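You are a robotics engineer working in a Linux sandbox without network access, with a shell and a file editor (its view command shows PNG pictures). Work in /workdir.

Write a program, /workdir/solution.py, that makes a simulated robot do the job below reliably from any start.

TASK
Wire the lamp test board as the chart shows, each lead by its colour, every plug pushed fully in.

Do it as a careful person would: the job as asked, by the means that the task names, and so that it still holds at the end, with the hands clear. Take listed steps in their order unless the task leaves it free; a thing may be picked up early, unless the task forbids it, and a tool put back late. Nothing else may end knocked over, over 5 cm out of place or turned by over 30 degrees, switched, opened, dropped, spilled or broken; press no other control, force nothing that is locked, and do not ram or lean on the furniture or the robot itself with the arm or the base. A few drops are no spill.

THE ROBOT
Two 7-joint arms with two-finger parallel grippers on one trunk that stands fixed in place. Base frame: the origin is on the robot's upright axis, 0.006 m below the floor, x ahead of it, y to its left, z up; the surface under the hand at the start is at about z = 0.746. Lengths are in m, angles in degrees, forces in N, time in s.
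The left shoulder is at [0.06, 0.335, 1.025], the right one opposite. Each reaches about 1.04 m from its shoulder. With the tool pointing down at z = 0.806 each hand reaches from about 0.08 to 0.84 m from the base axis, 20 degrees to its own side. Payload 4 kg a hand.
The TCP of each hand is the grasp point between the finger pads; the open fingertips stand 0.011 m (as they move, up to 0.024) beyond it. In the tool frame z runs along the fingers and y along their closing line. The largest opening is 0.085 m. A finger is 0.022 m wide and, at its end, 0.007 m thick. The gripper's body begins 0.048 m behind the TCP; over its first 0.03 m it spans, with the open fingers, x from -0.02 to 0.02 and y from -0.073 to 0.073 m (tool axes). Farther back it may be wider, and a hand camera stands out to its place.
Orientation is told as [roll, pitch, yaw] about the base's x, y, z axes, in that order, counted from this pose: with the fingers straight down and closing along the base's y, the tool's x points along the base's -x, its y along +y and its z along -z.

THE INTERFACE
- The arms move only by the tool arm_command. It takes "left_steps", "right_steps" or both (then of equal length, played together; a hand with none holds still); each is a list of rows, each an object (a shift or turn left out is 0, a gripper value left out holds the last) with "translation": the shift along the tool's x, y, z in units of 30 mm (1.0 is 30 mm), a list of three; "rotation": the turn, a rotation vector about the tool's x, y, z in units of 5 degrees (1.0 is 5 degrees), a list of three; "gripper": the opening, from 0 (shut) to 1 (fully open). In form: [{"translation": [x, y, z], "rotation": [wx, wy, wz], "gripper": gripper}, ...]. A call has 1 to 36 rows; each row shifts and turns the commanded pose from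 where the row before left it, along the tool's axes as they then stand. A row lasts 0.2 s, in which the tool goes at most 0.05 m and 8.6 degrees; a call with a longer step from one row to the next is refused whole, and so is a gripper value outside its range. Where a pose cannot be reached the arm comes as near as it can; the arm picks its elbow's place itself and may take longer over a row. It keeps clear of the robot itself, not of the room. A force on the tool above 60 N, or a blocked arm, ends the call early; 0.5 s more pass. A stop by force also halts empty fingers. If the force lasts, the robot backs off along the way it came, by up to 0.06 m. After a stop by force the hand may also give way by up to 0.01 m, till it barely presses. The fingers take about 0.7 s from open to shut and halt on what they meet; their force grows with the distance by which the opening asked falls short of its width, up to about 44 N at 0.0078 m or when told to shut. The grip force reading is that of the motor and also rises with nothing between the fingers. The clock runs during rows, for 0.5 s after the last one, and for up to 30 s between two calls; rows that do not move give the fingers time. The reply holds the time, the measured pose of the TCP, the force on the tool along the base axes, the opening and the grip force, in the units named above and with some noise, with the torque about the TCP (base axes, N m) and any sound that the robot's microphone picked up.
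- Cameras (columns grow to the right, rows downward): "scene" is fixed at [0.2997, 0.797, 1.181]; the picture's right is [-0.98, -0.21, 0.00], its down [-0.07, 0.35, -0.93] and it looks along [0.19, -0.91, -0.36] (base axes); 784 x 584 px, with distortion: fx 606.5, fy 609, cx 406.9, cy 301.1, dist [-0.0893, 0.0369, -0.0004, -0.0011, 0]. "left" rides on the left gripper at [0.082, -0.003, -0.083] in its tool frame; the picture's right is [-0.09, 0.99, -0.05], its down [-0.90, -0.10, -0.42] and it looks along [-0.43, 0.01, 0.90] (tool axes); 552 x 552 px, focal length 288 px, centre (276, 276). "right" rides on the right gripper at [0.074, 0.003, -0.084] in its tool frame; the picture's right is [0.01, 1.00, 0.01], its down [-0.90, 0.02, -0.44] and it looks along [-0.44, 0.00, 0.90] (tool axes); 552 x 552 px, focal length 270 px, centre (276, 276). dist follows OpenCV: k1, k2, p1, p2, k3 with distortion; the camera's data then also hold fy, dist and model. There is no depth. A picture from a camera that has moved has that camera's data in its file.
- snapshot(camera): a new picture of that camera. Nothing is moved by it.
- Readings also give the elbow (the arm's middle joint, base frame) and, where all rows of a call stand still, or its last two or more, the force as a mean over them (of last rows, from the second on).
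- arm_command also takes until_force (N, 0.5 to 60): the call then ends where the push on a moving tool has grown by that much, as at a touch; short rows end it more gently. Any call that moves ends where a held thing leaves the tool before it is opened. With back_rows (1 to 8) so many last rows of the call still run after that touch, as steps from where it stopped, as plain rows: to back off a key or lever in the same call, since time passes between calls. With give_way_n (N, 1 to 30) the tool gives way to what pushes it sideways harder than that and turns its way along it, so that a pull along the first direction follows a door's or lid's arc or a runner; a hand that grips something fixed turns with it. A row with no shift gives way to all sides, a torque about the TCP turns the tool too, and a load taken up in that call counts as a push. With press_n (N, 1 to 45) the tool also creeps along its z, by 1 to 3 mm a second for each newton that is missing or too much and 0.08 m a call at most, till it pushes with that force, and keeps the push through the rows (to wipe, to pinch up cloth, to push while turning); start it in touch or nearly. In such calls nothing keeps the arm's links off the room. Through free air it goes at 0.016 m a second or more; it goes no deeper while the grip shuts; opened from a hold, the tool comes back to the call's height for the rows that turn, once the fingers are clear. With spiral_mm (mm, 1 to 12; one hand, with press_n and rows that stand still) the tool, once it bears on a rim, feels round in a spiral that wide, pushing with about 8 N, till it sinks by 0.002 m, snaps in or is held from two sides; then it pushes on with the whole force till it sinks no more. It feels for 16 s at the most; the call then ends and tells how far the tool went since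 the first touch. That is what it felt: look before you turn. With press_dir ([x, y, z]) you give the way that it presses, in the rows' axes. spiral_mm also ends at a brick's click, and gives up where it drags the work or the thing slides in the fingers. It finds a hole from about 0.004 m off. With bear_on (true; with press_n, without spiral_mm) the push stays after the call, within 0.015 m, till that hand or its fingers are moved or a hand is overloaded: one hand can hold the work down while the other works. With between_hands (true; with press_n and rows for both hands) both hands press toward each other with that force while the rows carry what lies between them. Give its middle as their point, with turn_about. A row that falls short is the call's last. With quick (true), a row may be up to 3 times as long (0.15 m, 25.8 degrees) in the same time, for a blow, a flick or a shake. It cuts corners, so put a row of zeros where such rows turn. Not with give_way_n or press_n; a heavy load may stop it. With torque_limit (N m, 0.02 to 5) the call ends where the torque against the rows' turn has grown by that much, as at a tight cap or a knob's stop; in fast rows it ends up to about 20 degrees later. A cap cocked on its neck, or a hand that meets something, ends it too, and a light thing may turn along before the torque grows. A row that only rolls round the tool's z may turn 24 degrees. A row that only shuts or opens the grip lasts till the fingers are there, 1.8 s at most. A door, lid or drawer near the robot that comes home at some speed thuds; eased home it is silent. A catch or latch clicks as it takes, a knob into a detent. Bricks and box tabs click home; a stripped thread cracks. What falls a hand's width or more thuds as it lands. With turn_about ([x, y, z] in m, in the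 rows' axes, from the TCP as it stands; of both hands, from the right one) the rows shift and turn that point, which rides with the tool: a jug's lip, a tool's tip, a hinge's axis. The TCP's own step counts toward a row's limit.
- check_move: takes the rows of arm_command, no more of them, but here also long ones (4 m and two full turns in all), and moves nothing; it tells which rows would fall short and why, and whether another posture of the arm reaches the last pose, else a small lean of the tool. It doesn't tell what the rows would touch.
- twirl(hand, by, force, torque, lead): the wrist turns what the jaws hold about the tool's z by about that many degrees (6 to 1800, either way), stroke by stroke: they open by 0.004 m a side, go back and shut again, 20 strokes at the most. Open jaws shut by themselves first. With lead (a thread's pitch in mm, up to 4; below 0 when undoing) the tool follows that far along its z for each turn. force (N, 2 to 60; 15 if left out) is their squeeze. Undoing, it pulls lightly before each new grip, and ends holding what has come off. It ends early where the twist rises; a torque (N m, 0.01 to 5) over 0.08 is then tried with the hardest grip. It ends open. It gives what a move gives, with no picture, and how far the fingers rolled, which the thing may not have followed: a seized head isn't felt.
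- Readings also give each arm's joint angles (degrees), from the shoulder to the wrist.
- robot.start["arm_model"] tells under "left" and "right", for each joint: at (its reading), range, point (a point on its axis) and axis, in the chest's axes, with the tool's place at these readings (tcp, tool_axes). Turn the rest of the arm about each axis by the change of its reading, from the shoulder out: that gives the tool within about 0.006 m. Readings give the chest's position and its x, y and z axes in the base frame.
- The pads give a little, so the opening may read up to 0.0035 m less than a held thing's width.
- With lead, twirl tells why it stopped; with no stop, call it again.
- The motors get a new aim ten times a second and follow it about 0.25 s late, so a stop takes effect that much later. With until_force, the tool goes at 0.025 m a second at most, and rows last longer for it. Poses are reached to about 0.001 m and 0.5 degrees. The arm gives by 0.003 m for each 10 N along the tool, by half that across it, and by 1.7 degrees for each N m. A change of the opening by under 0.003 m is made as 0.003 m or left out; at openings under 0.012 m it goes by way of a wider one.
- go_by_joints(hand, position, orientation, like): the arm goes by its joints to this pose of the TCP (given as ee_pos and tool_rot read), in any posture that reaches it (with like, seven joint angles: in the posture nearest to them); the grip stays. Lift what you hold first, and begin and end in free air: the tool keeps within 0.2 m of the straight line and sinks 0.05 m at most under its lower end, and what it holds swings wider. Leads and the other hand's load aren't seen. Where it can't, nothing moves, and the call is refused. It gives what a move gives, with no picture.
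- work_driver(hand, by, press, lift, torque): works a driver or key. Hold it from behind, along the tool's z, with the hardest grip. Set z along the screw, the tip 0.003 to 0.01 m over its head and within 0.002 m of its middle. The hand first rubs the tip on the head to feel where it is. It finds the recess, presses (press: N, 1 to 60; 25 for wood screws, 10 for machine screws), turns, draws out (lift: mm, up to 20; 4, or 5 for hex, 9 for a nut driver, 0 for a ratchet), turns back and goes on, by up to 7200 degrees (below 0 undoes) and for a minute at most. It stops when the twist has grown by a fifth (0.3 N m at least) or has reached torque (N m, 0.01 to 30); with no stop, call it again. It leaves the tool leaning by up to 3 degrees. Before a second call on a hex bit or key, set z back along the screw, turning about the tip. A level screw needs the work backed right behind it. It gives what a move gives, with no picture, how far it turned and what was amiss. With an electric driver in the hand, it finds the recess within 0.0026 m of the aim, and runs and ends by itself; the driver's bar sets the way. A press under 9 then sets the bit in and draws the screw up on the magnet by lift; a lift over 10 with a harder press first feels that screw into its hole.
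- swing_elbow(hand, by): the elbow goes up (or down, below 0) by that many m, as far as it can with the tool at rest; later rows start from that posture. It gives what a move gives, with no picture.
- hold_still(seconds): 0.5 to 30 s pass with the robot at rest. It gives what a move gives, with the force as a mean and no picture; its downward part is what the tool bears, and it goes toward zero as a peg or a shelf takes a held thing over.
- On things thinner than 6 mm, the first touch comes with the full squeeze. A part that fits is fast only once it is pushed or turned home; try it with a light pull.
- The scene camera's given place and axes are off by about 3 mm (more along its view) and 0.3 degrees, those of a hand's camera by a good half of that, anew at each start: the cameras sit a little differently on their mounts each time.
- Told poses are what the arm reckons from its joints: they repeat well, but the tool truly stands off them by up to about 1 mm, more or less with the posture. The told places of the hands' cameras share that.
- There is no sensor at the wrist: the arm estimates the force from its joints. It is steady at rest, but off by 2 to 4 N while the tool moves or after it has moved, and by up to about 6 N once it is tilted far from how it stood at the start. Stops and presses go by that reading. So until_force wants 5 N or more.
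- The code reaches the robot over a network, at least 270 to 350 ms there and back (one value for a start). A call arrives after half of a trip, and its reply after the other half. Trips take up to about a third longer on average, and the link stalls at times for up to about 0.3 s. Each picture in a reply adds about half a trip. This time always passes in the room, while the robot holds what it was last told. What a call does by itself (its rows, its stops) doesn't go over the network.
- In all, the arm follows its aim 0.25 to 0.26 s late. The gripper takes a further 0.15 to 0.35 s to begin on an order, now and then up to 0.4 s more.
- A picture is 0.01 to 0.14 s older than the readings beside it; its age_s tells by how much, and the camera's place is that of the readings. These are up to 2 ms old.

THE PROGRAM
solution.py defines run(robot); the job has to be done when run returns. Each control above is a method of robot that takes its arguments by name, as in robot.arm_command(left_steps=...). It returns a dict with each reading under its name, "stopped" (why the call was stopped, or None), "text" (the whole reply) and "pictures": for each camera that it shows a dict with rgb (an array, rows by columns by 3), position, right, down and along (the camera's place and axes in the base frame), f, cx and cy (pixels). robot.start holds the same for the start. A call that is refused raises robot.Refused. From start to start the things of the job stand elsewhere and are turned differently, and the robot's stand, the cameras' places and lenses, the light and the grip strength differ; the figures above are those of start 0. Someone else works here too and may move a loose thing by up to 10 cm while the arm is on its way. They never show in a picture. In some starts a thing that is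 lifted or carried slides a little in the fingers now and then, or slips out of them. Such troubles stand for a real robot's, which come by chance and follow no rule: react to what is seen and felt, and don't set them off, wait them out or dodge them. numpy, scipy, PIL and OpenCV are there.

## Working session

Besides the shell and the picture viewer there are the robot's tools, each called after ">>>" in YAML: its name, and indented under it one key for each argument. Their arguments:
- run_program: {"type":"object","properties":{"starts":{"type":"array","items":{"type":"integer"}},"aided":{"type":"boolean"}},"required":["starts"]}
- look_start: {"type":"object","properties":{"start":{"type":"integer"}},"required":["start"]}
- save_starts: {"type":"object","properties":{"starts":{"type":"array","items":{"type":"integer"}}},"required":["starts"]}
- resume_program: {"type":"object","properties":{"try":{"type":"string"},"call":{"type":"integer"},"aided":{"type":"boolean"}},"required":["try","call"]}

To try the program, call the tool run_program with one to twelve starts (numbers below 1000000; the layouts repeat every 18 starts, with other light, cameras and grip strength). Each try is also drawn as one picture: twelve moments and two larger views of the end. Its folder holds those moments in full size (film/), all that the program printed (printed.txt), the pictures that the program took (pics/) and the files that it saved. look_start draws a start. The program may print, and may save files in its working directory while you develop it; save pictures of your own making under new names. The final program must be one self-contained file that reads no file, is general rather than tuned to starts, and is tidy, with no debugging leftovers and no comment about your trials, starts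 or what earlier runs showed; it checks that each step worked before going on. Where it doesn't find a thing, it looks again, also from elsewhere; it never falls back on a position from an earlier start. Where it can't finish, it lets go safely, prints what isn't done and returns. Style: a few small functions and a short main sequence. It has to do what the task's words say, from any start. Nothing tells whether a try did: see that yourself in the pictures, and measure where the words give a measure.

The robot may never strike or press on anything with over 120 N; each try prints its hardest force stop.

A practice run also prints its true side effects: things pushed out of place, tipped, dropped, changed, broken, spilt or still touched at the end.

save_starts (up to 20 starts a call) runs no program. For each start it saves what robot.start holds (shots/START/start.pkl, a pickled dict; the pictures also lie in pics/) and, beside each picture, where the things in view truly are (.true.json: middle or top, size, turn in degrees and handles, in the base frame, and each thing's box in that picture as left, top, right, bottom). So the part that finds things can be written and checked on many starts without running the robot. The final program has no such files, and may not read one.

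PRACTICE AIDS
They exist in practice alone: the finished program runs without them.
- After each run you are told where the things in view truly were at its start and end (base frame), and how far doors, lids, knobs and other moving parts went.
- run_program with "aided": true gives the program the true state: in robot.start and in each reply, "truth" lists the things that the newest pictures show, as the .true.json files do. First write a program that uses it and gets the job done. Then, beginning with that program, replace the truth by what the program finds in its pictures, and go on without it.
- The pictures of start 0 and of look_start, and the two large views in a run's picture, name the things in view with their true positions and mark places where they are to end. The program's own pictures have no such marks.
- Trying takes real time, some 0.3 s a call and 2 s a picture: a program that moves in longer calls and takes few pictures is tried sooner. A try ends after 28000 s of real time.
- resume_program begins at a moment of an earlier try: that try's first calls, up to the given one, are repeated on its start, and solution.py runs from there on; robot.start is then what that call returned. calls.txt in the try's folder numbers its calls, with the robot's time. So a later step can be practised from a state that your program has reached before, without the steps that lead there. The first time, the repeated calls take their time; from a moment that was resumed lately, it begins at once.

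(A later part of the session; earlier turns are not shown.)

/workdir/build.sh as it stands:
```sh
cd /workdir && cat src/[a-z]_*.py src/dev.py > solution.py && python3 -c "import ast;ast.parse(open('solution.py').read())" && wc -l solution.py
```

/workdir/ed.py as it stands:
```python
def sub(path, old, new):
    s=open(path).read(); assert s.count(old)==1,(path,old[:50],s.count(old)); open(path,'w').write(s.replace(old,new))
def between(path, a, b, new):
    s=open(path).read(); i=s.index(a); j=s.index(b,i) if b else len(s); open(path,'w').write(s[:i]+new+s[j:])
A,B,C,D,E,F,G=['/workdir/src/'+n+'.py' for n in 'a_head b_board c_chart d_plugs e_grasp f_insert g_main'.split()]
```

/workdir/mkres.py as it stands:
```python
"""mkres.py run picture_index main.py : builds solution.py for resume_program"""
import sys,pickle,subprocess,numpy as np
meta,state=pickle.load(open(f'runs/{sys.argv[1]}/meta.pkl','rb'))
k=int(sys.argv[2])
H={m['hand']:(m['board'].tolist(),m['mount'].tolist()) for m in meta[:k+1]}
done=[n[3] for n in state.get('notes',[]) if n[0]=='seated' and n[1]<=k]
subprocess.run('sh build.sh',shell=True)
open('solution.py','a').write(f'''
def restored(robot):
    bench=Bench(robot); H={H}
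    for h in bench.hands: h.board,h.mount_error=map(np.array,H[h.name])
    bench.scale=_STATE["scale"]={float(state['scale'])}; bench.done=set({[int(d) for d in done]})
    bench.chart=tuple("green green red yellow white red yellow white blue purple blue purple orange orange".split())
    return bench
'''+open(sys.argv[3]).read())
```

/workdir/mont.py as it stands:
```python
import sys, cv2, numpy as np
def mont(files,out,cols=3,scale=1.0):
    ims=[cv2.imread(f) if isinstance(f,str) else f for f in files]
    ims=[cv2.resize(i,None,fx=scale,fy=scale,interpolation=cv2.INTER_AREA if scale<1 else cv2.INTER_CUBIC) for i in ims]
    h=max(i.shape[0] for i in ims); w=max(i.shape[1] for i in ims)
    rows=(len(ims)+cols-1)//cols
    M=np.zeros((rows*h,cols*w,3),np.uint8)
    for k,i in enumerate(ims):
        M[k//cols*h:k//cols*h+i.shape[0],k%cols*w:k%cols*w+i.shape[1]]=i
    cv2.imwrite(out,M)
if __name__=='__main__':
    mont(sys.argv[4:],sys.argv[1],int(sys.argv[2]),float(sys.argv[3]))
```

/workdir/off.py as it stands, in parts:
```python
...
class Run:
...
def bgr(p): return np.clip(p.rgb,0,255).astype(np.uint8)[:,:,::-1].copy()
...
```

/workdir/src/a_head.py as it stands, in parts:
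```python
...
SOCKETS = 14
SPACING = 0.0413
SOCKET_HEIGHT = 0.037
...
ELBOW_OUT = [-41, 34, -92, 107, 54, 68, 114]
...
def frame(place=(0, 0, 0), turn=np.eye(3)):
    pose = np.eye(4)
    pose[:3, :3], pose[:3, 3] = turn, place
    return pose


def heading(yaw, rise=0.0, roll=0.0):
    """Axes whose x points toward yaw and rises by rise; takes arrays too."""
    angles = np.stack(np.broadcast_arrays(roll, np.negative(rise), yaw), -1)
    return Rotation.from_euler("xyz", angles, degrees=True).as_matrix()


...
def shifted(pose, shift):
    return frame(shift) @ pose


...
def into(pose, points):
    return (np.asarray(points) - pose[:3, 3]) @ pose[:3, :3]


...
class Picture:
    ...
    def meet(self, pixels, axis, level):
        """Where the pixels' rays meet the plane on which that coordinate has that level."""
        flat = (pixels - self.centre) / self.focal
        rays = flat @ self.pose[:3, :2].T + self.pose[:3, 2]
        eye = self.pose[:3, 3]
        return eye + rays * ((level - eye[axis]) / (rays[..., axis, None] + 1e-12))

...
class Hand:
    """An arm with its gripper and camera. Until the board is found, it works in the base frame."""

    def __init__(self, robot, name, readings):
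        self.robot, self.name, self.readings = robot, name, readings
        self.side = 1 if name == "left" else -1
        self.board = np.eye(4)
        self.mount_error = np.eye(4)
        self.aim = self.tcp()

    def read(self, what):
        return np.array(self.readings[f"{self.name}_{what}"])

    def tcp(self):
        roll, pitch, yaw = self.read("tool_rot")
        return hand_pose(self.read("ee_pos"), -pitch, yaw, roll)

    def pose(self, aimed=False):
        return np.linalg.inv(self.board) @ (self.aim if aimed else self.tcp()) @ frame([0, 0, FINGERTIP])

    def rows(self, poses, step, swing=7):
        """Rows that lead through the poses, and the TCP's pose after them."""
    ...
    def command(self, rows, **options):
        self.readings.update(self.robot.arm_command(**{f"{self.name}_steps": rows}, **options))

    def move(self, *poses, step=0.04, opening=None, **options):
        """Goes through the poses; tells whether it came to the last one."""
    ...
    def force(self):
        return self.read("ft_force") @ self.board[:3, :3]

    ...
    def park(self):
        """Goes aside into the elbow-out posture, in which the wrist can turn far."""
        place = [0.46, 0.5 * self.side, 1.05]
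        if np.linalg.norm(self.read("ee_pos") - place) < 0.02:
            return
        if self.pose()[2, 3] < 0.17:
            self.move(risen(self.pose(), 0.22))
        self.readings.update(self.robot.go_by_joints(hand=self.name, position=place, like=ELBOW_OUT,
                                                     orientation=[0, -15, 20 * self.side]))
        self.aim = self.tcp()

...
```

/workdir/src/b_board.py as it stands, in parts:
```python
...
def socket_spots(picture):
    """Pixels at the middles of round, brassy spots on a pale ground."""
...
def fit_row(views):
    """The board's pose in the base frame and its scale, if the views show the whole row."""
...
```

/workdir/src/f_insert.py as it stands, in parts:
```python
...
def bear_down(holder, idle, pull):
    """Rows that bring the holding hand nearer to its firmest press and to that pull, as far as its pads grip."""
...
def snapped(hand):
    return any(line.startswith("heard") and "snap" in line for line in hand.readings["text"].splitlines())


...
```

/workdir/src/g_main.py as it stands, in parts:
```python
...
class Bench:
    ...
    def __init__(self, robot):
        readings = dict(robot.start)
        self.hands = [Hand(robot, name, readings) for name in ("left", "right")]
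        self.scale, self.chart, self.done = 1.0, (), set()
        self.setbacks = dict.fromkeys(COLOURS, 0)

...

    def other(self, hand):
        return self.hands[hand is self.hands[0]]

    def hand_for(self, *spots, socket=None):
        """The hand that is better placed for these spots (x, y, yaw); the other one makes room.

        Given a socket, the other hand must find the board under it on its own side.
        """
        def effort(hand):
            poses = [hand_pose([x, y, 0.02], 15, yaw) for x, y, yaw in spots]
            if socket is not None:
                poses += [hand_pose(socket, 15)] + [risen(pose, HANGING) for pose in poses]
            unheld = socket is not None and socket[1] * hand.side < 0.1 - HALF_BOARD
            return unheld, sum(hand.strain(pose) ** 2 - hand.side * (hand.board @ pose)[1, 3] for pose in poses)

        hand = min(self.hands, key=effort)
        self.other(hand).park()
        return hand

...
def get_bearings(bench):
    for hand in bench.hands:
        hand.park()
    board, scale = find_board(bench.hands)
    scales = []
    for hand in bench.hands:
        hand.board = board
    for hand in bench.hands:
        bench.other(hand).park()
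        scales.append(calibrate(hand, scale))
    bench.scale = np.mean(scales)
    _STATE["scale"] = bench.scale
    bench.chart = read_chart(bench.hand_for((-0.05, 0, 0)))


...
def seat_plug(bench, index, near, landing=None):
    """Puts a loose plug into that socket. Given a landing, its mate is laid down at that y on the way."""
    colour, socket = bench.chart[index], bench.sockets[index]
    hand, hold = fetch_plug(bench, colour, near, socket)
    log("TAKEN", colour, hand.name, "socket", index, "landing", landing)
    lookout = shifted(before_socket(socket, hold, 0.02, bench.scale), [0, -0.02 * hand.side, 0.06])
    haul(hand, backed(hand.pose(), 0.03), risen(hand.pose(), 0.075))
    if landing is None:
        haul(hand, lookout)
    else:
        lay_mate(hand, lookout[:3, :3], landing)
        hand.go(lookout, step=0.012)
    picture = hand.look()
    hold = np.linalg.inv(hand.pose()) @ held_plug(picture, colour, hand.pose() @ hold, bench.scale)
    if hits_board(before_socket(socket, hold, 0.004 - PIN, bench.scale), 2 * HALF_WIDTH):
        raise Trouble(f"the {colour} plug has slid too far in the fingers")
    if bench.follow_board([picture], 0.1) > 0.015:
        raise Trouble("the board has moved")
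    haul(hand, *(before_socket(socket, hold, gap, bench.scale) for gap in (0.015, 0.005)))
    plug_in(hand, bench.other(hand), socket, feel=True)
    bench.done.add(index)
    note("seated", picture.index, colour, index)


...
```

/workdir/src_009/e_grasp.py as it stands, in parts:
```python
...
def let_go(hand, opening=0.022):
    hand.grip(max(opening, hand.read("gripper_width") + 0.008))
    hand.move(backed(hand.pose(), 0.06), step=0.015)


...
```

```bash
cd /workdir && for s in 37 38 39 40 42; do echo == $s; grep -B1 -E "spiral_mm" runs/017_start$s/log.txt | sed -e 's/  */ /g' -e 's/ q \[[^]]*\]//' | cut -c1-420; done; grep -E "TAKEN|press |HOME" runs/017_start42/log.txt | sed -e 's/\. / /g' -e 's/\.\]/]/g' -e 's/  */ /g' -e 's/^\[p[0-9]*\]//' | tail -12;  grep -E "TAKEN|press |HOME" runs/017_start40/log.txt | sed -e 's/\. / /g' -e 's/\.\]/]/g' -e 's/  */ /g' -e 's/^\[p[0-9]*\]//' | tail -12
```

```text
== 37
[p24] cmd 157.6 l 3 [ 6. -206.7 80.5] [-46.7 -0.8 4.9] F [ 2. 2. 28.] w 0.0 
[p24] cmd 161.7 r 3 {'press_n': 12, 'spiral_mm': 8} [ -16.5 -263.2 35.6] [ 0.4 -14.9 -20.3] F [ 0. -1. 0.] w 0.0115 ['the right tool went since the first touch: [0.004, -0.0016, 0.0005]', 'heard: snap', 'stopped in row 3 (right hand): it sank and bears again, or is held from two sides; the commanded pose is now t']
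--
[p30] cmd 218.1 l 3 [ 4.9 -165.9 80.1] [-46.6 -0.7 4.8] F [-1. 2. 29.] w 0.0 
[p30] cmd 222.1 r 3 {'press_n': 12, 'spiral_mm': 8} [ -17. -222.6 35.1] [ -0.7 -15.7 -20. ] F [-1. 0. 1.] w 0.0115 ['the right tool went since the first touch: [0.0039, -0.0011, 0.0003]', 'heard: snap', 'stopped in row 3 (right hand): it sank and bears again, or is held from two sides; the commanded pose is now t']
== 38
[p24] cmd 149.2 l 3 [ 7.1 -164.2 80.3] [-47.1 -0.6 25.1] F [ 2. 4. 24.] w 0.0 
[p24] cmd 167.2 r 3 {'press_n': 12, 'spiral_mm': 8} [ -22.1 -220.2 35.2] [ 4.9 -15.7 -0.6] F [-7. 2. 3.] w 0.0112 ['the right tool went since the first touch: [0.0054, -0.002, 0.0007]']
== 39
[p24] cmd 147.3 l 3 [ 7.1 -212. 82.6] [-46.9 -0.8 31.9] F [ 1. 4. 31.] w 0.0 
[p24] cmd 158.0 r 3 {'press_n': 12, 'spiral_mm': 8} [ -20.2 -268. 35.8] [ 0.1 -16.3 7. ] F [-3. -1. 3.] w 0.0119 ['the right tool went since the first touch: [0.0046, 0.0004, -0.0003]', 'stopped in row 3 (right hand): it sank and bears again, or is held from two sides; the commanded pose is now t']
--
[p30] cmd 267.5 l 3 [ 4.3 -171.4 82.5] [-46.7 -1. 32.2] F [ 2. 3. 30.] w 0.0 
[p30] cmd 275.8 r 3 {'press_n': 12, 'spiral_mm': 8} [ -22.4 -227.1 37.5] [ 0.2 -26. 7.2] F [-0. -1. 1.] w 0.0116 ['the right tool went since the first touch: [0.0053, 0.0009, 0.0014]', 'heard: snap', 'stopped in row 3 (right hand): it sank and bears again, or is held from two sides; the commanded pose is now t']
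== 40
[p24] cmd 150.4 l 3 [ 6.6 -210.4 81.5] [-47.1 -0.7 9. ] F [-1. 2. 26.] w 0.0 
[p24] cmd 155.8 r 3 {'press_n': 12, 'spiral_mm': 8} [ -26.5 -266. 37.1] [ -0.5 -2.3 -15.2] F [-2. 0. 0.] w 0.0116 ['the right tool went since the first touch: [0.0067, -0.0017, 0.0051]', 'stopped in row 3 (right hand): it sank and bears again, or is held from two sides; the commanded pose is now t']
--
[p30] cmd 308.5 l 3 [ 6. -169. 81.8] [-47. -0.6 15.7] F [ 1. 3. 26.] w 0.0 
[p30] cmd 316.7 r 3 {'press_n': 12, 'spiral_mm': 8} [ -20.6 -225. 36.2] [ -0.2 -15.4 -9.3] F [-3. 0. 2.] w 0.0116 ['the right tool went since the first touch: [0.0045, -0.0007, 0.0003]', 'stopped in row 3 (right hand): it sank and bears again, or is held from two sides; the commanded pose is now t']
== 42
[p24] cmd 149.8 l 3 [ 3.8 -161.6 77.8] [-46.7 -0.6 29.9] F [ 3. 2. 27.] w 0.0 
[p24] cmd 156.6 r 3 {'press_n': 12, 'spiral_mm': 8} [ -22.1 -216.6 34.8] [ -0.3 -15.4 4.7] F [-1. -1. 2.] w 0.0112 ['the right tool went since the first touch: [0.0035, 0.0007, 0.0002]', 'stopped in row 3 (right hand): it sank and bears again, or is held from two sides; the commanded pose is now t']
 press [-24 -2 2] holder [ 9 -1 16] adv 9.3 holder at [ -0.1 -160.6 77.6] give [-15 2 -32] M [-0.01 -0.13 0.39]
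 NOT HOME
 press [0 0 0] holder [ 0 4 31] adv 0.0 holder at [ 5.8 -160.9 77.5] give [ -4 1 -23] M [-0.02 -0.4 0.16]
 press [-9 -2 4] holder [ 3 3 35] adv -0.1 holder at [ 5.8 -160.9 77.7] give [ -6 3 -27] M [ 0 -0.44 0.22]
 press [-14 -1 4] holder [10 -4 34] adv 0.0 holder at [ 5.8 -160.8 77.7] give [-11 4 -28] M [ 0.01 -0.58 0.19]
 press [-19 -1 3] holder [15 -3 36] adv -0.0 holder at [ 5.8 -160.9 77.7] give [-15 2 -29] M [ 0.02 -0.69 0.15]
 press [-25 -2 5] holder [18 -2 36] adv -0.0 holder at [ 5.7 -161.1 77.7] give [-19 1 -31] M [ 0.02 -0.75 0.15]
 press [-30 -2 5] holder [23 -6 32] adv -0.0 holder at [ 5.8 -161 77.6] give [-22 -0 -28] M [-0.01 -0.63 0.16]
 press [-34 -2 5] holder [21 1 34] adv 0.0 holder at [ 5.8 -161.1 77.6] give [-22 -3 -28] M [-0.04 -0.54 0.1 ]
 press [-40 -2 5] holder [24 -3 31] adv 0.0 holder at [ 5.7 -161 77.6] give [-23 -2 -27] M [-0.04 -0.39 0.06]
 press [-35 -2 2] holder [21 2 32] adv 4.5 holder at [ 5.2 -161 77.3] give [-22 -3 -28] M [-0.05 0.16 0.2 ]
 HOME
 press [ 0 -0 0] holder [4 0 8] adv 0.1 holder at [ 3.4 -167.9 81.7] give [-14 0 -33] M [-0.06 0.15 0.05]
 press [-0 -0 0] holder [5 0 8] adv 0.1 holder at [ 3.4 -167.9 81.7] give [-14 0 -33] M [-0.07 0.15 0.08]
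 press [-0 -0 0] holder [4 0 7] adv 0.1 holder at [ 2.2 -167.4 81.6] give [-13 -0 -33] M [-0.05 0.15 0.07]
 press [ 0 -0 0] holder [3 1 8] adv 0.1 holder at [ 2.2 -167.4 81.6] give [-14 -0 -33] M [-0.06 0.15 0.06]
 NOT HOME
 press [0 0 0] holder [ 1 3 27] adv 0.0 holder at [ 3.9 -169.6 81.5] give [ -4 3 -27] M [-0.07 0.12 0.05]
 press [-4 1 2] holder [ 3 0 31] adv -0.1 holder at [ 3.9 -169.6 81.5] give [ -6 4 -31] M [-0.05 0.15 0.07]
 press [-9 -1 4] holder [ 6 -0 34] adv -0.0 holder at [ 4.1 -169.9 81.7] give [ -9 4 -35] M [-0.07 0.21 0.04]
 press [-13 -2 3] holder [12 -4 31] adv 1.3 holder at [ 4.1 -169.9 81.7] give [-13 4 -34] M [0.19 0.3 0.08]
 press [-16 -1 2] holder [16 -5 29] adv 2.4 holder at [ 4.1 -169.9 81.7] give [-15 2 -33] M [0.17 0.23 0.17]
 press [-19 -0 3] holder [16 -2 28] adv 4.2 holder at [ 4.2 -169.8 81.7] give [-17 -0 -32] M [0.09 0.01 0.1 ]
 HOME
```

```bash
cd /workdir && python3 - <<'E'
from ed import *
between(A,'''    def __init__(self, robot, name, readings):''','''    def read(self''','''    def __init__(self, robot, name, other=None):
        self.robot, self.name, self.other = robot, name, other or Hand(robot, "right", self)
        self.side = 1 if name == "left" else -1
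        self.readings = robot.start
        self.board = np.eye(4)
        self.mount_error = np.eye(4)
        self.aim = self.tcp()

''')
sub(A,'''        self.readings.update(self.robot.arm_command(**{f"{self.name}_steps": rows}, **options))''','''        self.readings = self.other.readings = self.robot.arm_command(**{f"{self.name}_steps": rows}, **options)
        if self.readings["stopped"]:
            self.aim, self.other.aim = self.tcp(), self.other.tcp()''')
sub(A,'''        self.readings.update(self.robot.go_by_joints(hand=self.name, position=place, like=ELBOW_OUT,
                                                     orientation=[0, -15, 20 * self.side]))''','''        self.readings = self.robot.go_by_joints(hand=self.name, position=place, like=ELBOW_OUT,
                                                orientation=[0, -15, 20 * self.side])''')
sub(G,'''        readings = dict(robot.start)
        self.hands = [Hand(robot, name, readings) for name in ("left", "right")]
''','''        left = Hand(robot, "left")
        self.hands = [left, left.other]
''')
between(G,"    def other(self, hand):","    def hand_for","")
s=open(G).read().replace("self.other(hand)","hand.other").replace("bench.other(hand).park","hand.other.park").replace("hand, bench.other(hand), ","hand, hand.other, "); open(G,'w').write(s)
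E
cat > m4.py <<'E'
def run(robot):
    b=restored(robot); L,R=b.hands
    idle=L.force()
    for _ in range(3): L.command(bear_down(L,idle,5))
    slack=R.force(); x0=R.pose()[0,3]; h0=L.pose()[0,3]
    pin=np.linalg.inv(R.pose())@frame([0.004,R.pose()[1,3],0.037])
    for i in range(16):
        f=R.force()-slack
        aim=shifted(R.pose(True),[0.002,*np.clip(0.0002*f[1:],-0.001,0.001)])
        poses=[aim@pin@frame(turn=heading(2*np.sin(a),3*np.cos(a)))@np.linalg.inv(pin) for a in np.arange(8)*np.pi/4]+[aim]
        rows,R.aim=R.rows(poses,1.0); rows+=[{}]
        hr=bear_down(L,idle,5-f[0]); R.command(rows,left_steps=hr+[{}]*(len(rows)-3))
        print(i,(R.force()-slack).round(),'adv',round((R.pose()[0,3]-x0)*1e3,1),'board',round((L.pose()[0,3]-h0)*1e3,1),(L.force()-idle).round(),R.read('moment'),snapped(R) or '')
        if snapped(R) or R.pose()[0,3]-x0>0.012 or abs(L.pose()[0,3]-h0)>0.004: break
    R.move(R.pose()); L.move(L.pose(),shifted(L.pose(),[0,0,0.06]),step=0.02); let_go(R)
E
python3 mkres.py 017_start42 23 m4.py; grep -E " 156.6 " runs/017_start42/calls.txt; grep -E " 155.8 " runs/017_start40/calls.txt;  grep -E " 158.0 " runs/017_start39/calls.txt
```

```text
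1218 solution.py
72 156.6 s arm_command
71 155.8 s arm_command
72 158.0 s arm_command
```

>>> resume_program:
  try: "017_start42"
  call: 72

```text
start 42: the program ran to its end; ended at 182 s after 12 calls; force stops 0; side effects: none; picture: runs/018_start42/film.png
truly, at the start (base frame, m): red lead middle [0.301, 0.313, 0.743]; red plug middle [0.37, 0.369, 0.747], turned -82.0 degrees; red plug middle [0.392, 0.356, 0.747], turned -52.0 degrees; green lead middle [0.407, 0.236, 0.748]; green plug middle [0.439, 0.343, 0.747], turned -48.0 degrees; green plug middle [0.523, 0.212, 0.747], turned -104.0 degrees; white lead middle [0.385, 0.178, 0.745]; white plug middle [0.466, 0.2, 0.747], turned -106.0 degrees; white plug middle [0.488, 0.173, 0.747], turned -84.0 degrees; yellow lead middle [0.444, 0.132, 0.745]; yellow plug middle [0.537, 0.088, 0.747], turned -127.0 degrees; yellow plug middle [0.511, 0.075, 0.747], turned -113.0 degrees; purple lead middle [0.419, -0.068, 0.743]; purple plug middle [0.502, -0.014, 0.747], turned -59.0 degrees; purple plug middle [0.506, -0.038, 0.747], turned -58.0 degrees; orange lead middle [0.34, -0.057, 0.743]
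truly, at the end (base frame, m): red lead middle [0.301, 0.313, 0.743]; red plug middle [0.37, 0.369, 0.747], turned -82.0 degrees; red plug middle [0.392, 0.356, 0.747], turned -52.0 degrees; green lead middle [0.407, 0.236, 0.748]; green plug middle [0.439, 0.343, 0.747], turned -48.0 degrees; green plug middle [0.523, 0.212, 0.747], turned -104.0 degrees; white lead middle [0.385, 0.178, 0.745]; white plug middle [0.466, 0.2, 0.747], turned -106.0 degrees; white plug middle [0.488, 0.173, 0.747], turned -84.0 degrees; yellow lead middle [0.444, 0.132, 0.745]; yellow plug middle [0.537, 0.088, 0.747], turned -127.0 degrees; yellow plug middle [0.511, 0.075, 0.747], turned -113.0 degrees; purple lead middle [0.419, -0.068, 0.743]; purple plug middle [0.502, -0.014, 0.747], turned -59.0 degrees; purple plug middle [0.506, -0.038, 0.747], turned -58.0 degrees; orange lead middle [0.482, -0.131, 0.752]
0 [-5.  0.  0.] adv 0.1 board -0.0 [ 5. -1. 36.] [-0.25 -0.16  0.19] 
1 [-9. -2.  2.] adv 0.9 board -0.0 [ 7. -1. 37.] [ 0.01 -0.24  0.13] 
2 [-12.  -1.   2.] adv 1.4 board -0.0 [10. -1. 38.] [-0.04 -0.05  0.12] 
3 [-13.  -1.   3.] adv 2.5 board 0.0 [14. -1. 38.] [-0.29 -0.04  0.04] 
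4 [-13.  -0.   1.] adv 4.0 board 0.0 [16. -2. 37.] [-0.09  0.2   0.1 ] True
```

```bash
cd /workdir && python3 mkres.py 017_start40 23 m4.py
```

```text
1218 solution.py
```

>>> resume_program:
  try: "017_start40"
  call: 71

```text
start 40: the program ran to its end; ended at 195 s after 17 calls; force stops 0; side effects: none; picture: runs/019_start40/film.png
truly, at the start (base frame, m): red lead middle [0.624, 0.279, 0.743]; red plug middle [0.719, 0.24, 0.747], turned -128.0 degrees; red plug middle [0.672, 0.19, 0.747], turned -137.0 degrees; green lead middle [0.494, 0.168, 0.743]; green plug middle [0.57, 0.118, 0.747], turned -152.0 degrees; green plug middle [0.559, 0.095, 0.747], turned -139.0 degrees; white lead middle [0.36, 0.023, 0.743]; white plug middle [0.452, 0.015, 0.747], turned -107.0 degrees; white plug middle [0.442, -0.044, 0.747], turned -109.0 degrees; yellow lead middle [0.391, -0.093, 0.743]; yellow plug middle [0.49, -0.087, 0.747], turned -101.0 degrees; yellow plug middle [0.481, -0.133, 0.747], turned -101.0 degrees; purple lead middle [0.441, -0.181, 0.743]; purple plug middle [0.537, -0.149, 0.747], turned -79.0 degrees; purple plug middle [0.537, -0.192, 0.747], turned -84.0 degrees; orange lead middle [0.286, -0.315, 0.743]
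truly, at the end (base frame, m): red lead middle [0.624, 0.279, 0.743]; red plug middle [0.719, 0.24, 0.747], turned -128.0 degrees; red plug middle [0.672, 0.19, 0.747], turned -137.0 degrees; green lead middle [0.494, 0.168, 0.743]; green plug middle [0.57, 0.118, 0.747], turned -152.0 degrees; green plug middle [0.559, 0.095, 0.747], turned -139.0 degrees; white lead middle [0.36, 0.023, 0.743]; white plug middle [0.452, 0.015, 0.747], turned -107.0 degrees; white plug middle [0.442, -0.044, 0.747], turned -109.0 degrees; yellow lead middle [0.391, -0.093, 0.743]; yellow plug middle [0.49, -0.087, 0.747], turned -101.0 degrees; yellow plug middle [0.481, -0.133, 0.747], turned -101.0 degrees; purple lead middle [0.441, -0.181, 0.743]; purple plug middle [0.537, -0.149, 0.747], turned -79.0 degrees; purple plug middle [0.537, -0.192, 0.747], turned -84.0 degrees; orange lead middle [0.4, -0.342, 0.752]
0 [-4. -0.  3.] adv 0.2 board -0.1 [ 4. -1. 32.] [ 0.13 -0.2   0.08] 
1 [-8. -0. -1.] adv 0.7 board -0.0 [ 8. -2. 30.] [-0.17 -0.24 -0.21] 
2 [-6.  0.  2.] adv 2.0 board -0.1 [10. -3. 28.] [-0.15  0.2  -0.2 ] 
3 [-11.   1.  -1.] adv 2.5 board -0.0 [10. -1. 29.] [ 0.01  0.2  -0.22] 
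4 [-13.   0.   3.] adv 3.3 board -0.0 [13. -2. 27.] [-0.09  0.21 -0.03] 
5 [-15.  -0.   0.] adv 3.7 board -0.0 [17. -3. 25.] [0.14 0.2  0.  ] 
6 [-19.  -0.  -0.] adv 4.4 board 0.0 [16. -1. 25.] [ 0.22  0.22 -0.08] 
7 [-19.   0.   2.] adv 5.0 board -0.0 [17. -2. 25.] [0.13 0.27 0.01] 
8 [-20.  -1.  -0.] adv 6.5 board -0.0 [17. -0. 24.] [ 0.02  0.45 -0.1 ] 
9 [-24.  -0.   1.] adv 8.3 board -0.0 [17. -0. 24.] [ 0.15  0.18 -0.22] True
```

```bash
cd /workdir
grep -E "board|TAKEN|held" runs/017_start44/log.txt; grep -A30 HOME runs/017_start42/log.txt | grep -vE "press|cmd .* [lr] 3 " | tail -22 | cut -c1-150
cat > h5.py <<'E'
from off import *
r=Run('017_start44'); ims=[]
for i in (len(r)-3,len(r)-1):
    p=r[i]; im=bgr(p)
    for s in socket_spots(p): cv2.circle(im,tuple(s.astype(int).tolist()),12,(0,0,255))
    ims.append(im)
for d,i in (('017_start42',26),('017_start42',28),('017_start37',26),('017_start39',26),('017_start40',26),('017_start42',23)):
    ims.append(bgr(Run(d)[i]))
mont(ims,'v/a.png',4,0.85)
E
python3 h5.py
```

```text
[p19]   board 14 of 14 44 [ 0.1 -0.   0.1] max 0.4
[p23] TAKEN orange right socket 13 landing -0.2056758013243123
[p24]   held 0.61 [ -47.8 -244.4   95.9    0.    -4.1    0. ] d [ 0.5  0.2 -0.6  0.  -3.9  0. ]
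[p24]   board 5 of 14 5 [ -0.1 -40.1   0. ] max 40.1
[p24] TROUBLE the board has moved
[p26]   board 10 of 14 10 [-0.2 -0.1  0. ] max 0.2
[p25] lead orange
[p25]   plug 0.96 [ -21.8 -215.1    6.   -31.5    0.     0. ]
[p26]   board 11 of 13 11 [0.4 0.1 0. ] max 0.4
[p26] lead orange
[p26]   plug 0.96 [ -24.2 -213.3    6.   -31.7    0.     0. ]
[p26]   plug 0.58 [ -21.3 -227.2    6.     0.6    0.     0. ]
[p26]    cmd 213.7 r 5  [ -89.3 -315.8  199.6] [0.  0.2 6.4] F [-0. -1.  2.] w 0.0851 q [-27  42 -67  87  39  77 143] 
[p27]   board 6 of 13 6 [-0.2  0.3  0. ] max 0.3
[p27] lead orange
[p27]   plug 0.9 [ -22.5 -215.     6.   -33.5    0.     0. ]
[p27]    cmd 217.0 r 4  [-129.4 -292.4   99.7] [  0.1 -10.1  28.4] F [ 0. -0.  0.] w 0.0851 q [-33  44 -68 114  56  50 144] 
[p28]    cmd 219.2 r 4  [ -49.5 -217.2  189.3] [0.2 0.5 6.2] F [-0.  0. -0.] w 0.0851 q [-10  47 -62  76  40  80 136] 
[p29]    cmd 221.4 r 4  [-130.  -142.2   99.9] [  0.3 -10.1 -15.8] F [ 0. -1.  0.] w 0.0851 q [ 15  34 -33 104  37  47  96] 
[p30]   plug 1.07 [ -22.9 -215.     6.   -32.7    0.1    1. ]
[p30]   grasp 2.91 [ -31.6 -208.3    5.6] yaw -33 open 21.6
[p30]    cmd 225.1 r 5  [ -52.1 -195.5   54.7] [  0.  -25.9 -26.2] F [1. 0. 1.] w 0.0218 q [ 27  40 -14 106  59  39  68] 
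[p31]   last look 1.1 1.28 [-1.1 -0.2  0. ]
[p31]    cmd 228.5 r 5 {'until_force': 15} [ -40.8 -201.7   27. ] [ -0.1 -26.2 -26.4] F [-4.  0.  6.] w 0.0218 q [ 28  44 -12 105  62  36  65] ['stopp
[p31]    cmd 230.1 r 9 {'until_force': 8} [ -40.8 -201.9   27.2] [ -0.2 -26.2 -26.3] F [-3. -0.  5.] w 0.0218 q [ 28  43 -12 105  62  36  65] ['stoppe
[p31] TROUBLE the fingers came down on something
[p31]    cmd 232.9 r 1  [ -42.  -201.2   29.5] [  0.  -26.1 -26.3] F [ 2. -1.  0.] w 0.0294 q [ 28  43 -12 106  62  36  65] 
[p31]    cmd 234.8 r 5  [ -62.7 -188.8   81.8] [  0.  -26.1 -26.3] F [ 1. -0. -1.] w 0.0294 q [ 27  36 -16 106  56  42  70] 
```

View /workdir/v/a.png

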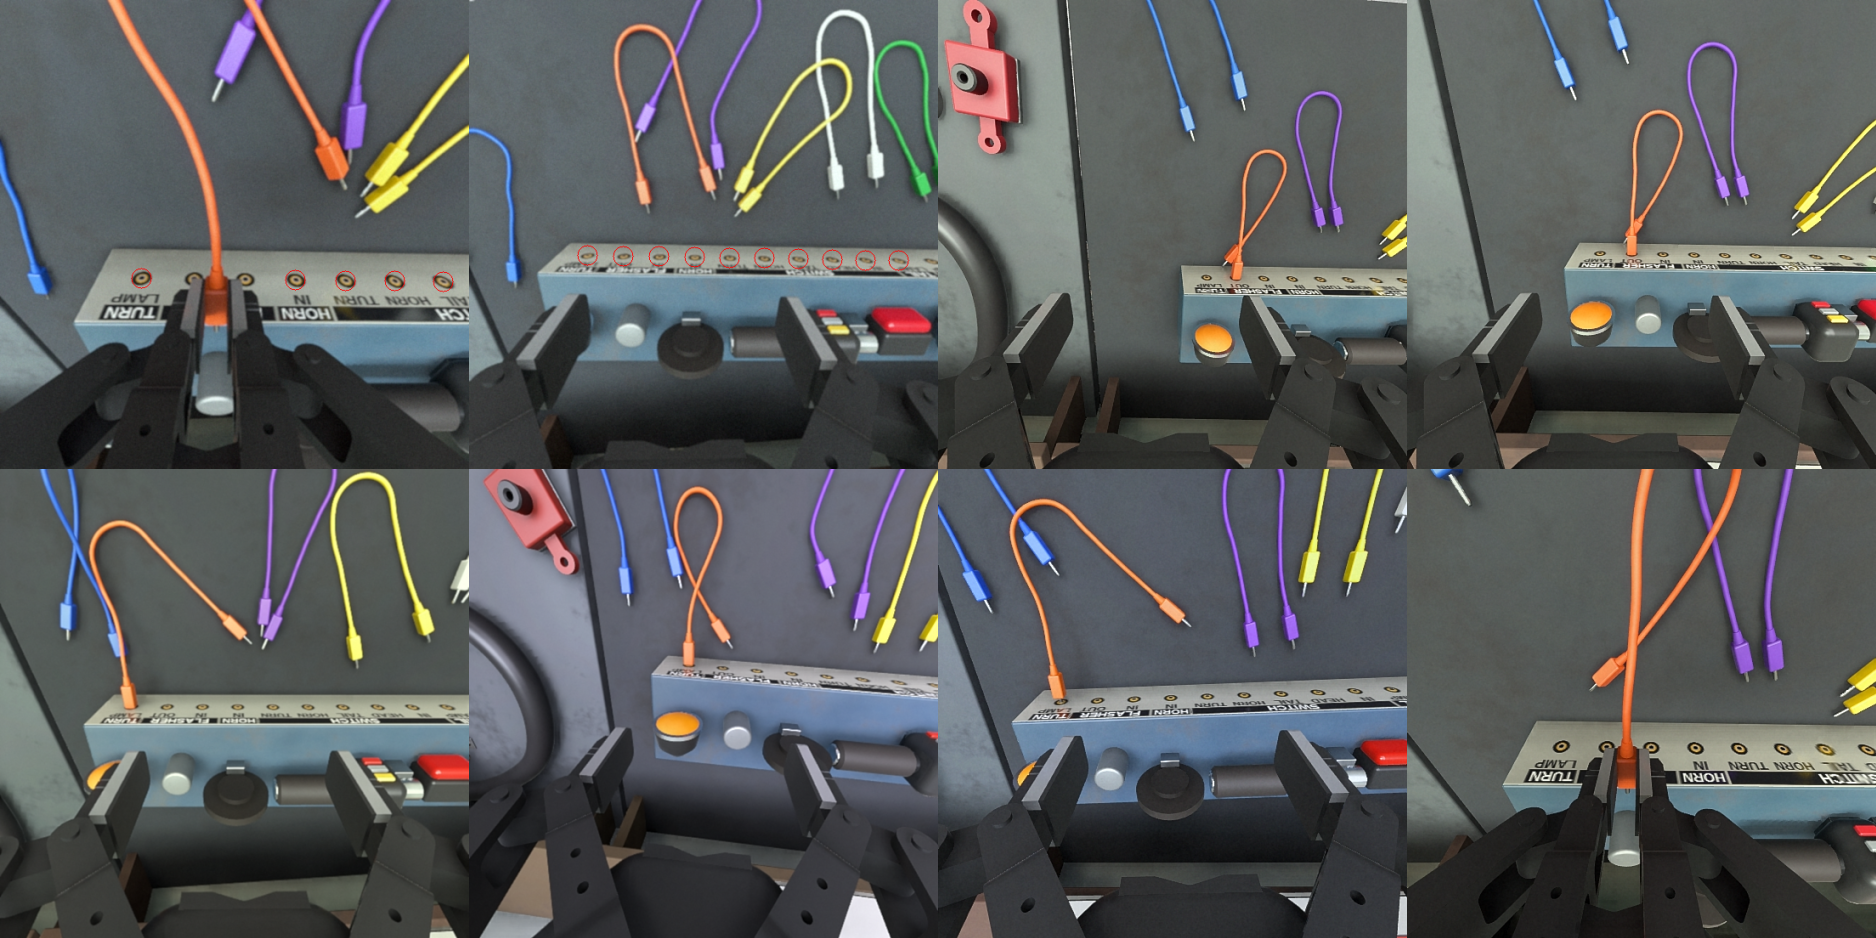

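```bash
cd /workdir && grep calib runs/017_start44/log.txt; cat > h5.py <<'E'
from off import *
for d in ('017_start44','016_start44'):
  r=Run(d)
  for i in range(15,len(r)):
    p=r[i]; q=p.meet(socket_spots(p),2,0.037*r.scale); q=q[np.abs(q[:,0])<0.02]
    print(i,p.meta['hand'][0],(p.meta['tip'][:3,3]*1e3).round(),np.sort(q[:,1]*1e3).round(),(q[:,0].mean()*1e3).round(1) if len(q) else '')
E
python3 h5.py
```

```text
[p8] calib left 56 60 0.14 [ 32.4 -19.8 -32.1   5.4 112.9   0.2  -2.4  -0.3  -0.2  -0.5   1.3] [ 0.624  -0.0613  0.7484] 0.9938
[p14] calib right 50 58 0.25 [ 32.3  21.5 -31.6   2.4 104.7   1.9   2.7   0.2  -2.6  -1.9   4.2] [ 0.6318 -0.0208  0.7488] 0.9856
15 l [-109.  389.  240.] [ 20.  61. 102. 143. 184. 225. 266.] -0.3
16 l [-109.  130.  240.] [-226. -204. -185. -144. -103.  -62.  -21.   20.   61.  103.  144.  185.  226.  266.] 1.5
17 r [-110. -129.  240.] [-305. -264. -224. -183. -143. -101.  -61.  -20.   20.   61.  102.  143.  183.] -0.9
18 r [-110. -389.  241.] [-307. -266. -225. -184. -143. -102.  -62.] 0.4
19 r [-117. -308.  100.] [-306. -265. -225. -184.] -0.4
20 r [ -37. -233.  191.] [-305. -265. -224. -183. -142. -101.  -61.  -20.   21.] 0.1
21 r [-117. -158.  100.] [-305. -264. -223. -183. -142.  -61.  -20.] -0.4
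22 r [ -61. -280.   56.] [-306.] -0.2
23 r [ -52. -245.   95.] [-265. -143. -102.  -62.  -21.] -0.0
24 r [  49. -224.  190.] [] 
25 r [ -60. -150.  200.] [-265. -224. -184. -143. -102.  -61.  -21.   20.   61.  101.] -0.1
15 l [-110.  389.  239.] [ 61. 102. 143. 184. 225. 267.] -0.6
16 l [-110.  130.  240.] [-225. -184. -143. -102.  -61.  -20.   21.   62.  103.  144.  185.  226.  267.] -0.4
17 r [-109. -130.  240.] [-306. -265. -224. -183. -143. -101.  -61.  -20.   21.   61.  102.  143.  184.] -1.3
18 r [-110. -391.  240.] [-307. -266. -225. -184. -143. -102.  -61.] 0.4
19 l [-103. -176.  100.] [-266. -225. -183. -142. -101.  -60.  -18.] 1.0
20 l [ -69. -209.  140.] [-266. -224. -183. -142. -101.  -60.  -18.] 0.3
21 l [ -73. -216.  136.] [-265. -224. -183. -142. -100.  -59.  -18.] 0.4
22 l [-164. -246.   57.] [-224. -183.   66.] 2.8
23 l [-108. -135.  100.] [-266. -225. -184. -143. -101.  -19.   23.] 1.2
24 l [ -60. -179.  151.] [-266. -225. -183. -142. -101.  -60.  -19.   23.] 0.4
25 l [ -77. -213.  134.] [-266. -224. -183. -142. -101.  -60.  -18.   23.] 0.7
26 l [ -90. -179.   56.] [-266. -184. -101.  -59.  -18.] 1.9
27 r [  51. -227.  189.] [] 
28 r [ -60. -151.  198.] [-306. -264. -224. -183. -142. -102.  -61.  -20.   21.   61.  102.] -0.4
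```

```bash
cd /workdir && python3 - <<'E'
from ed import *
between(B,"def fit_row(views):","def find_board",'''def fit_row(views):
    """The board's pose in the base frame and its scale, if the views show the whole row."""
    best, found = 0, None
    for level in np.arange(0.75, 0.815, 0.001):
        points = np.vstack([picture.meet(spots, 2, level) for picture, spots in views])
        for left, right in product(points, repeat=2):
            span = left - right
            scale = np.linalg.norm(span) / (SPACING * (SOCKETS - 1))
            if not (0.88 < scale < 1.1 and span[1] > abs(span[0])):
                continue
            gaps = np.linalg.norm(np.linspace(left, right, SOCKETS)[:, None] - points, axis=2)
            score = np.maximum(1 - (gaps / 0.01) ** 2, 0).sum() - 10 * abs(scale - 1)
            if (gaps.min(1) < 0.007).sum() >= SOCKETS - 2 and score > best:
                foot = (left + right) / 2 - [0, 0, SOCKET_HEIGHT * scale]
                best, found = score, (frame(foot, heading(np.degrees(np.arctan2(-span[0], span[1])))), scale)
    return found


''')
E
cat > h5.py <<'E'
from off import *
import time
for d in sorted(glob.glob('runs/00[789]_*')+glob.glob('runs/017_*')):
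    r=Run(d); n=sum(np.allclose(m['board'],np.eye(4)) for m in r.meta)
    t=time.time(); f=fit_row([(r[i],socket_spots(r[i])) for i in range(n)]); T=r.meta[n+6]['board'] if 0 else [m for m in r.meta if m['hand']=='left'][n//2+6]['board']
    print(d,n,None if f is None else (((f[0]-T)[:3,3]*1e3).round(1),round(f[1]-r.scale,3)),round(r.scale,3),round(T[2,3],3),round(time.time()-t,1))
E
python3 h5.py
```

```text
Traceback (most recent call last):
  File "/workdir/h5.py", line 4, in <module>
    r=Run(d); n=sum(np.allclose(m['board'],np.eye(4)) for m in r.meta)
  File "/workdir/off.py", line 12, in __init__
    s.meta,s.state=pickle.load(open(s.d+'/meta.pkl','rb'))
                               ~~~~^^^^^^^^^^^^^^^^^^^^^^
FileNotFoundError: [Errno 2] No such file or directory: 'runs/007_start1/meta.pkl'
```

```bash
cd /workdir && sed -i 's/00\[789\]/00[89]/' h5.py && python3 h5.py
```

```text
runs/008_start19 2 (array([ 5.3, -5. , -4.9]), np.float64(0.01)) 0.984 0.742 0.5
runs/008_start22 2 (array([-2. ,  1.6,  4.8]), np.float64(-0.009)) 0.991 0.741 0.5
runs/008_start23 2 (array([-1.8,  2.8,  3.7]), np.float64(-0.007)) 0.949 0.734 0.5
runs/008_start27 2 (array([-2.6, -0.1,  5.4]), np.float64(-0.005)) 0.966 0.74 0.4
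runs/008_start32 2 (array([-1.1, -0.1,  4.6]), np.float64(-0.011)) 0.958 0.732 0.4
runs/008_start35 2 (array([ 0.3, -1.7, -1.4]), np.float64(0.01)) 0.965 0.734 0.4
runs/009_start22 2 (array([-2. ,  0.7,  4.3]), np.float64(-0.007)) 0.988 0.741 0.5
runs/009_start27 2 (array([-2.7,  0.5,  5.1]), np.float64(-0.009)) 0.969 0.74 0.4
runs/017_start37 2 (array([ 2.5, -0.2, -1.4]), np.float64(0.006)) 0.982 0.742 0.5
runs/017_start38 2 (array([-0.5, -0.2, -0.1]), np.float64(-0.001)) 0.969 0.742 0.4
runs/017_start39 2 (array([-39.6,   1.9,  38.5]), np.float64(-0.116)) 0.999 0.736 0.4
runs/017_start40 2 (array([ 2.4, -0.5, -1.8]), np.float64(0.01)) 0.989 0.741 0.5
runs/017_start42 2 (array([ 3.8, -1.1, -4.4]), np.float64(0.004)) 0.955 0.742 0.4
runs/017_start44 2 (array([-33.6, -11. ,  31.1]), np.float64(-0.109)) 0.99 0.748 0.5
```

```bash
cd /workdir && cat > h6.py <<'E'
from off import *
ims=[]
for d in ('017_start44','017_start39'):
  r=Run(d)
  for i in (0,1):
    p=r[i]; im=bgr(p)
    for s in socket_spots(p): cv2.circle(im,tuple(s.astype(int).tolist()),12,(0,0,255))
    ims.append(im[100:420])
mont(ims,'v/a.png',2,1.2)
E
python3 h6.py
```

```text
(no output)
```

View /workdir/v/a.png

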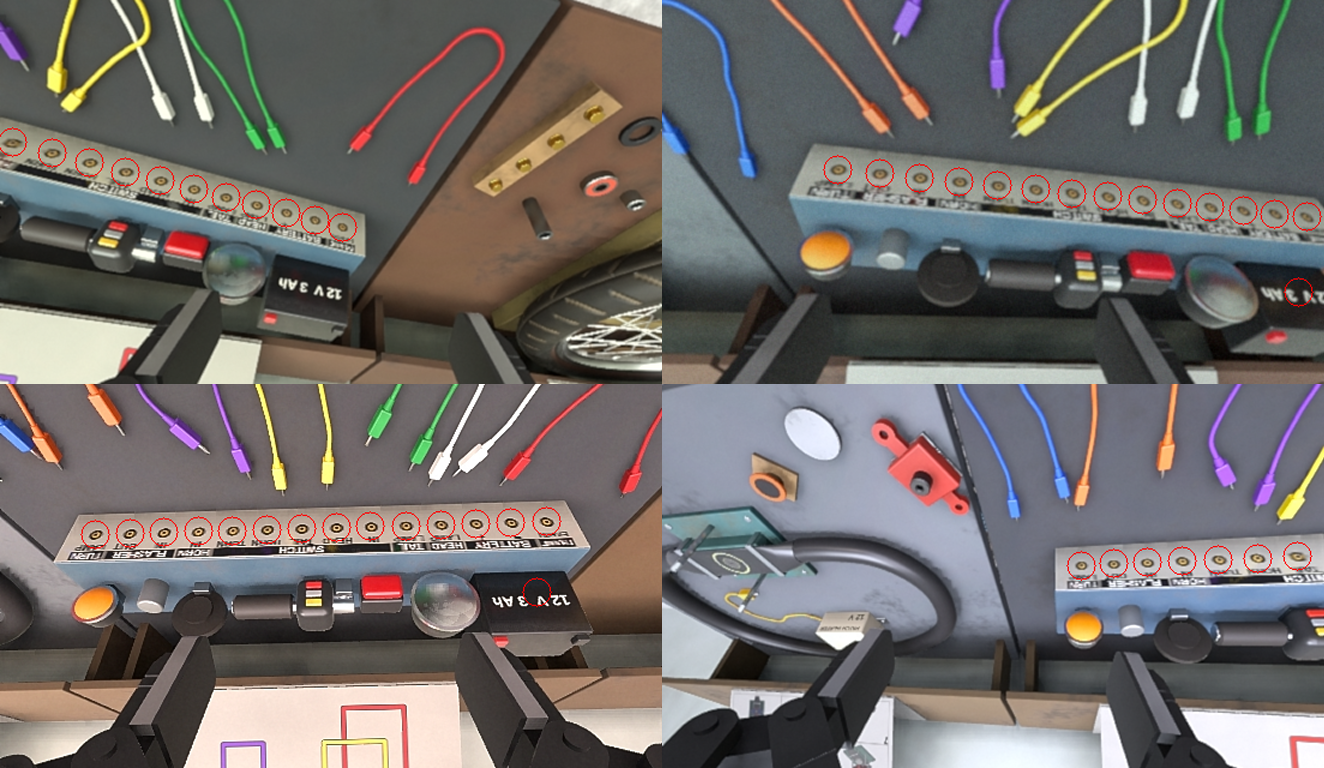

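```bash
cd /workdir && python3 - <<'E'
from ed import *
sub(B,"score = np.maximum(1 - (gaps / 0.01) ** 2, 0).sum() - 10 * abs(scale - 1)","score = (1 - 5 * gaps[gaps < 0.016]).sum() - 10 * abs(scale - 1)")
sub(B,"(gaps.min(1) < 0.007).sum()","(gaps.min(1) < 0.01).sum()")
from off import *
for d in ('017_start44','017_start39'):
    r=Run(d); T=r.meta[15]['board']
    print(d,[np.median(into(T,r[i].meet(socket_spots(r[i]),2,T[2,3]+0.037))[:,0]).round(4) for i in (0,1)])
E
python3 h5.py
```

```text
017_start44 [np.float64(0.004), np.float64(-0.0062)]
017_start39 [np.float64(-0.0039), np.float64(0.0038)]
runs/008_start19 2 (array([ 7.8, -5.4, -6. ]), np.float64(0.015)) 0.984 0.742 0.4
runs/008_start22 2 (array([1.8, 2.1, 0.3]), np.float64(0.005)) 0.991 0.741 0.4
runs/008_start23 2 (array([ 2. ,  3.4, -0.8]), np.float64(0.006)) 0.949 0.734 0.4
runs/008_start27 2 (array([0.5, 0.4, 2.2]), np.float64(-0.001)) 0.966 0.74 0.4
runs/008_start32 2 (array([1.1, 0.1, 2.4]), np.float64(-0.004)) 0.958 0.732 0.4
runs/008_start35 2 (array([ 2.2, -1.8, -3.7]), np.float64(0.017)) 0.965 0.734 0.4
runs/009_start22 2 (array([-1.3,  1.4,  3.1]), np.float64(-0.001)) 0.988 0.741 0.5
runs/009_start27 2 (array([0.4, 1. , 1.9]), np.float64(-0.005)) 0.969 0.74 0.4
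runs/017_start37 2 (array([ 4. , -1.8, -6.7]), np.float64(0.015)) 0.982 0.742 0.5
runs/017_start38 2 (array([ 0.8, -0.4, -1.1]), np.float64(0.001)) 0.969 0.742 0.4
runs/017_start39 2 (array([-10.1,  40.5,   1.2]), np.float64(0.001)) 0.999 0.736 0.4
runs/017_start40 2 (array([ 3.3, -1. , -2.9]), np.float64(0.011)) 0.989 0.741 0.5
runs/017_start42 2 (array([ 4.7, -0.9, -5.4]), np.float64(0.006)) 0.955 0.742 0.4
runs/017_start44 2 (array([ 3.2,  1. , -3.2]), np.float64(0.007)) 0.99 0.748 0.5
```

```bash
cd /workdir && grep calib runs/017_start39/log.txt; sed -n '/^def haul/,$p' src/f_insert.py | head -20
```

```text
[p8] calib left 67 72 0.15 [ 39.   -6.8 -38.5  -5.1 120.8   1.6   1.3   3.9  -2.   -2.6   1.1] [0.6276 0.1336 0.7358] 1.0042
[p14] calib right 49 50 0.19 [ 38.9  33.9 -37.2  -7.9 110.8   1.8  -0.   -3.2   3.5  -6.1  -1.7] [0.6225 0.174  0.7371] 0.9942
def haul(hand, *poses):
    """Carries the plug through the poses, and stops if its lead catches."""
    hand.move(*poses, step=0.02, until_force=12)
    if hand.read("gripper_width") < 0.008:
        raise Trouble("the plug slipped out of the fingers")
    if hand.readings["stopped"]:
        raise Trouble("the lead is caught")


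def lay_mate(hand, axes, landing):
    """Lifts the whole lead clear of the others and lays its hanging plug down at that y."""
    haul(hand, risen(hand.pose(), HANGING))
    hand.move(frame([-0.02, landing, HANGING], axes), step=0.012)
    hand.move(frame([-0.03, landing, HANGING - 0.05], axes), frame([-0.09, landing, HANGING - 0.16], axes), step=0.01)


def bear_down(holder, idle, pull):
    """Rows that bring the holding hand nearer to its firmest press and to that pull, as far as its pads grip."""
    felt, here = holder.force() - idle, holder.pose()[:3, 3]
    change = 0.00045 * (felt - [np.clip(pull, 0, 0.7 * abs(felt[2])), 0, 38])
```

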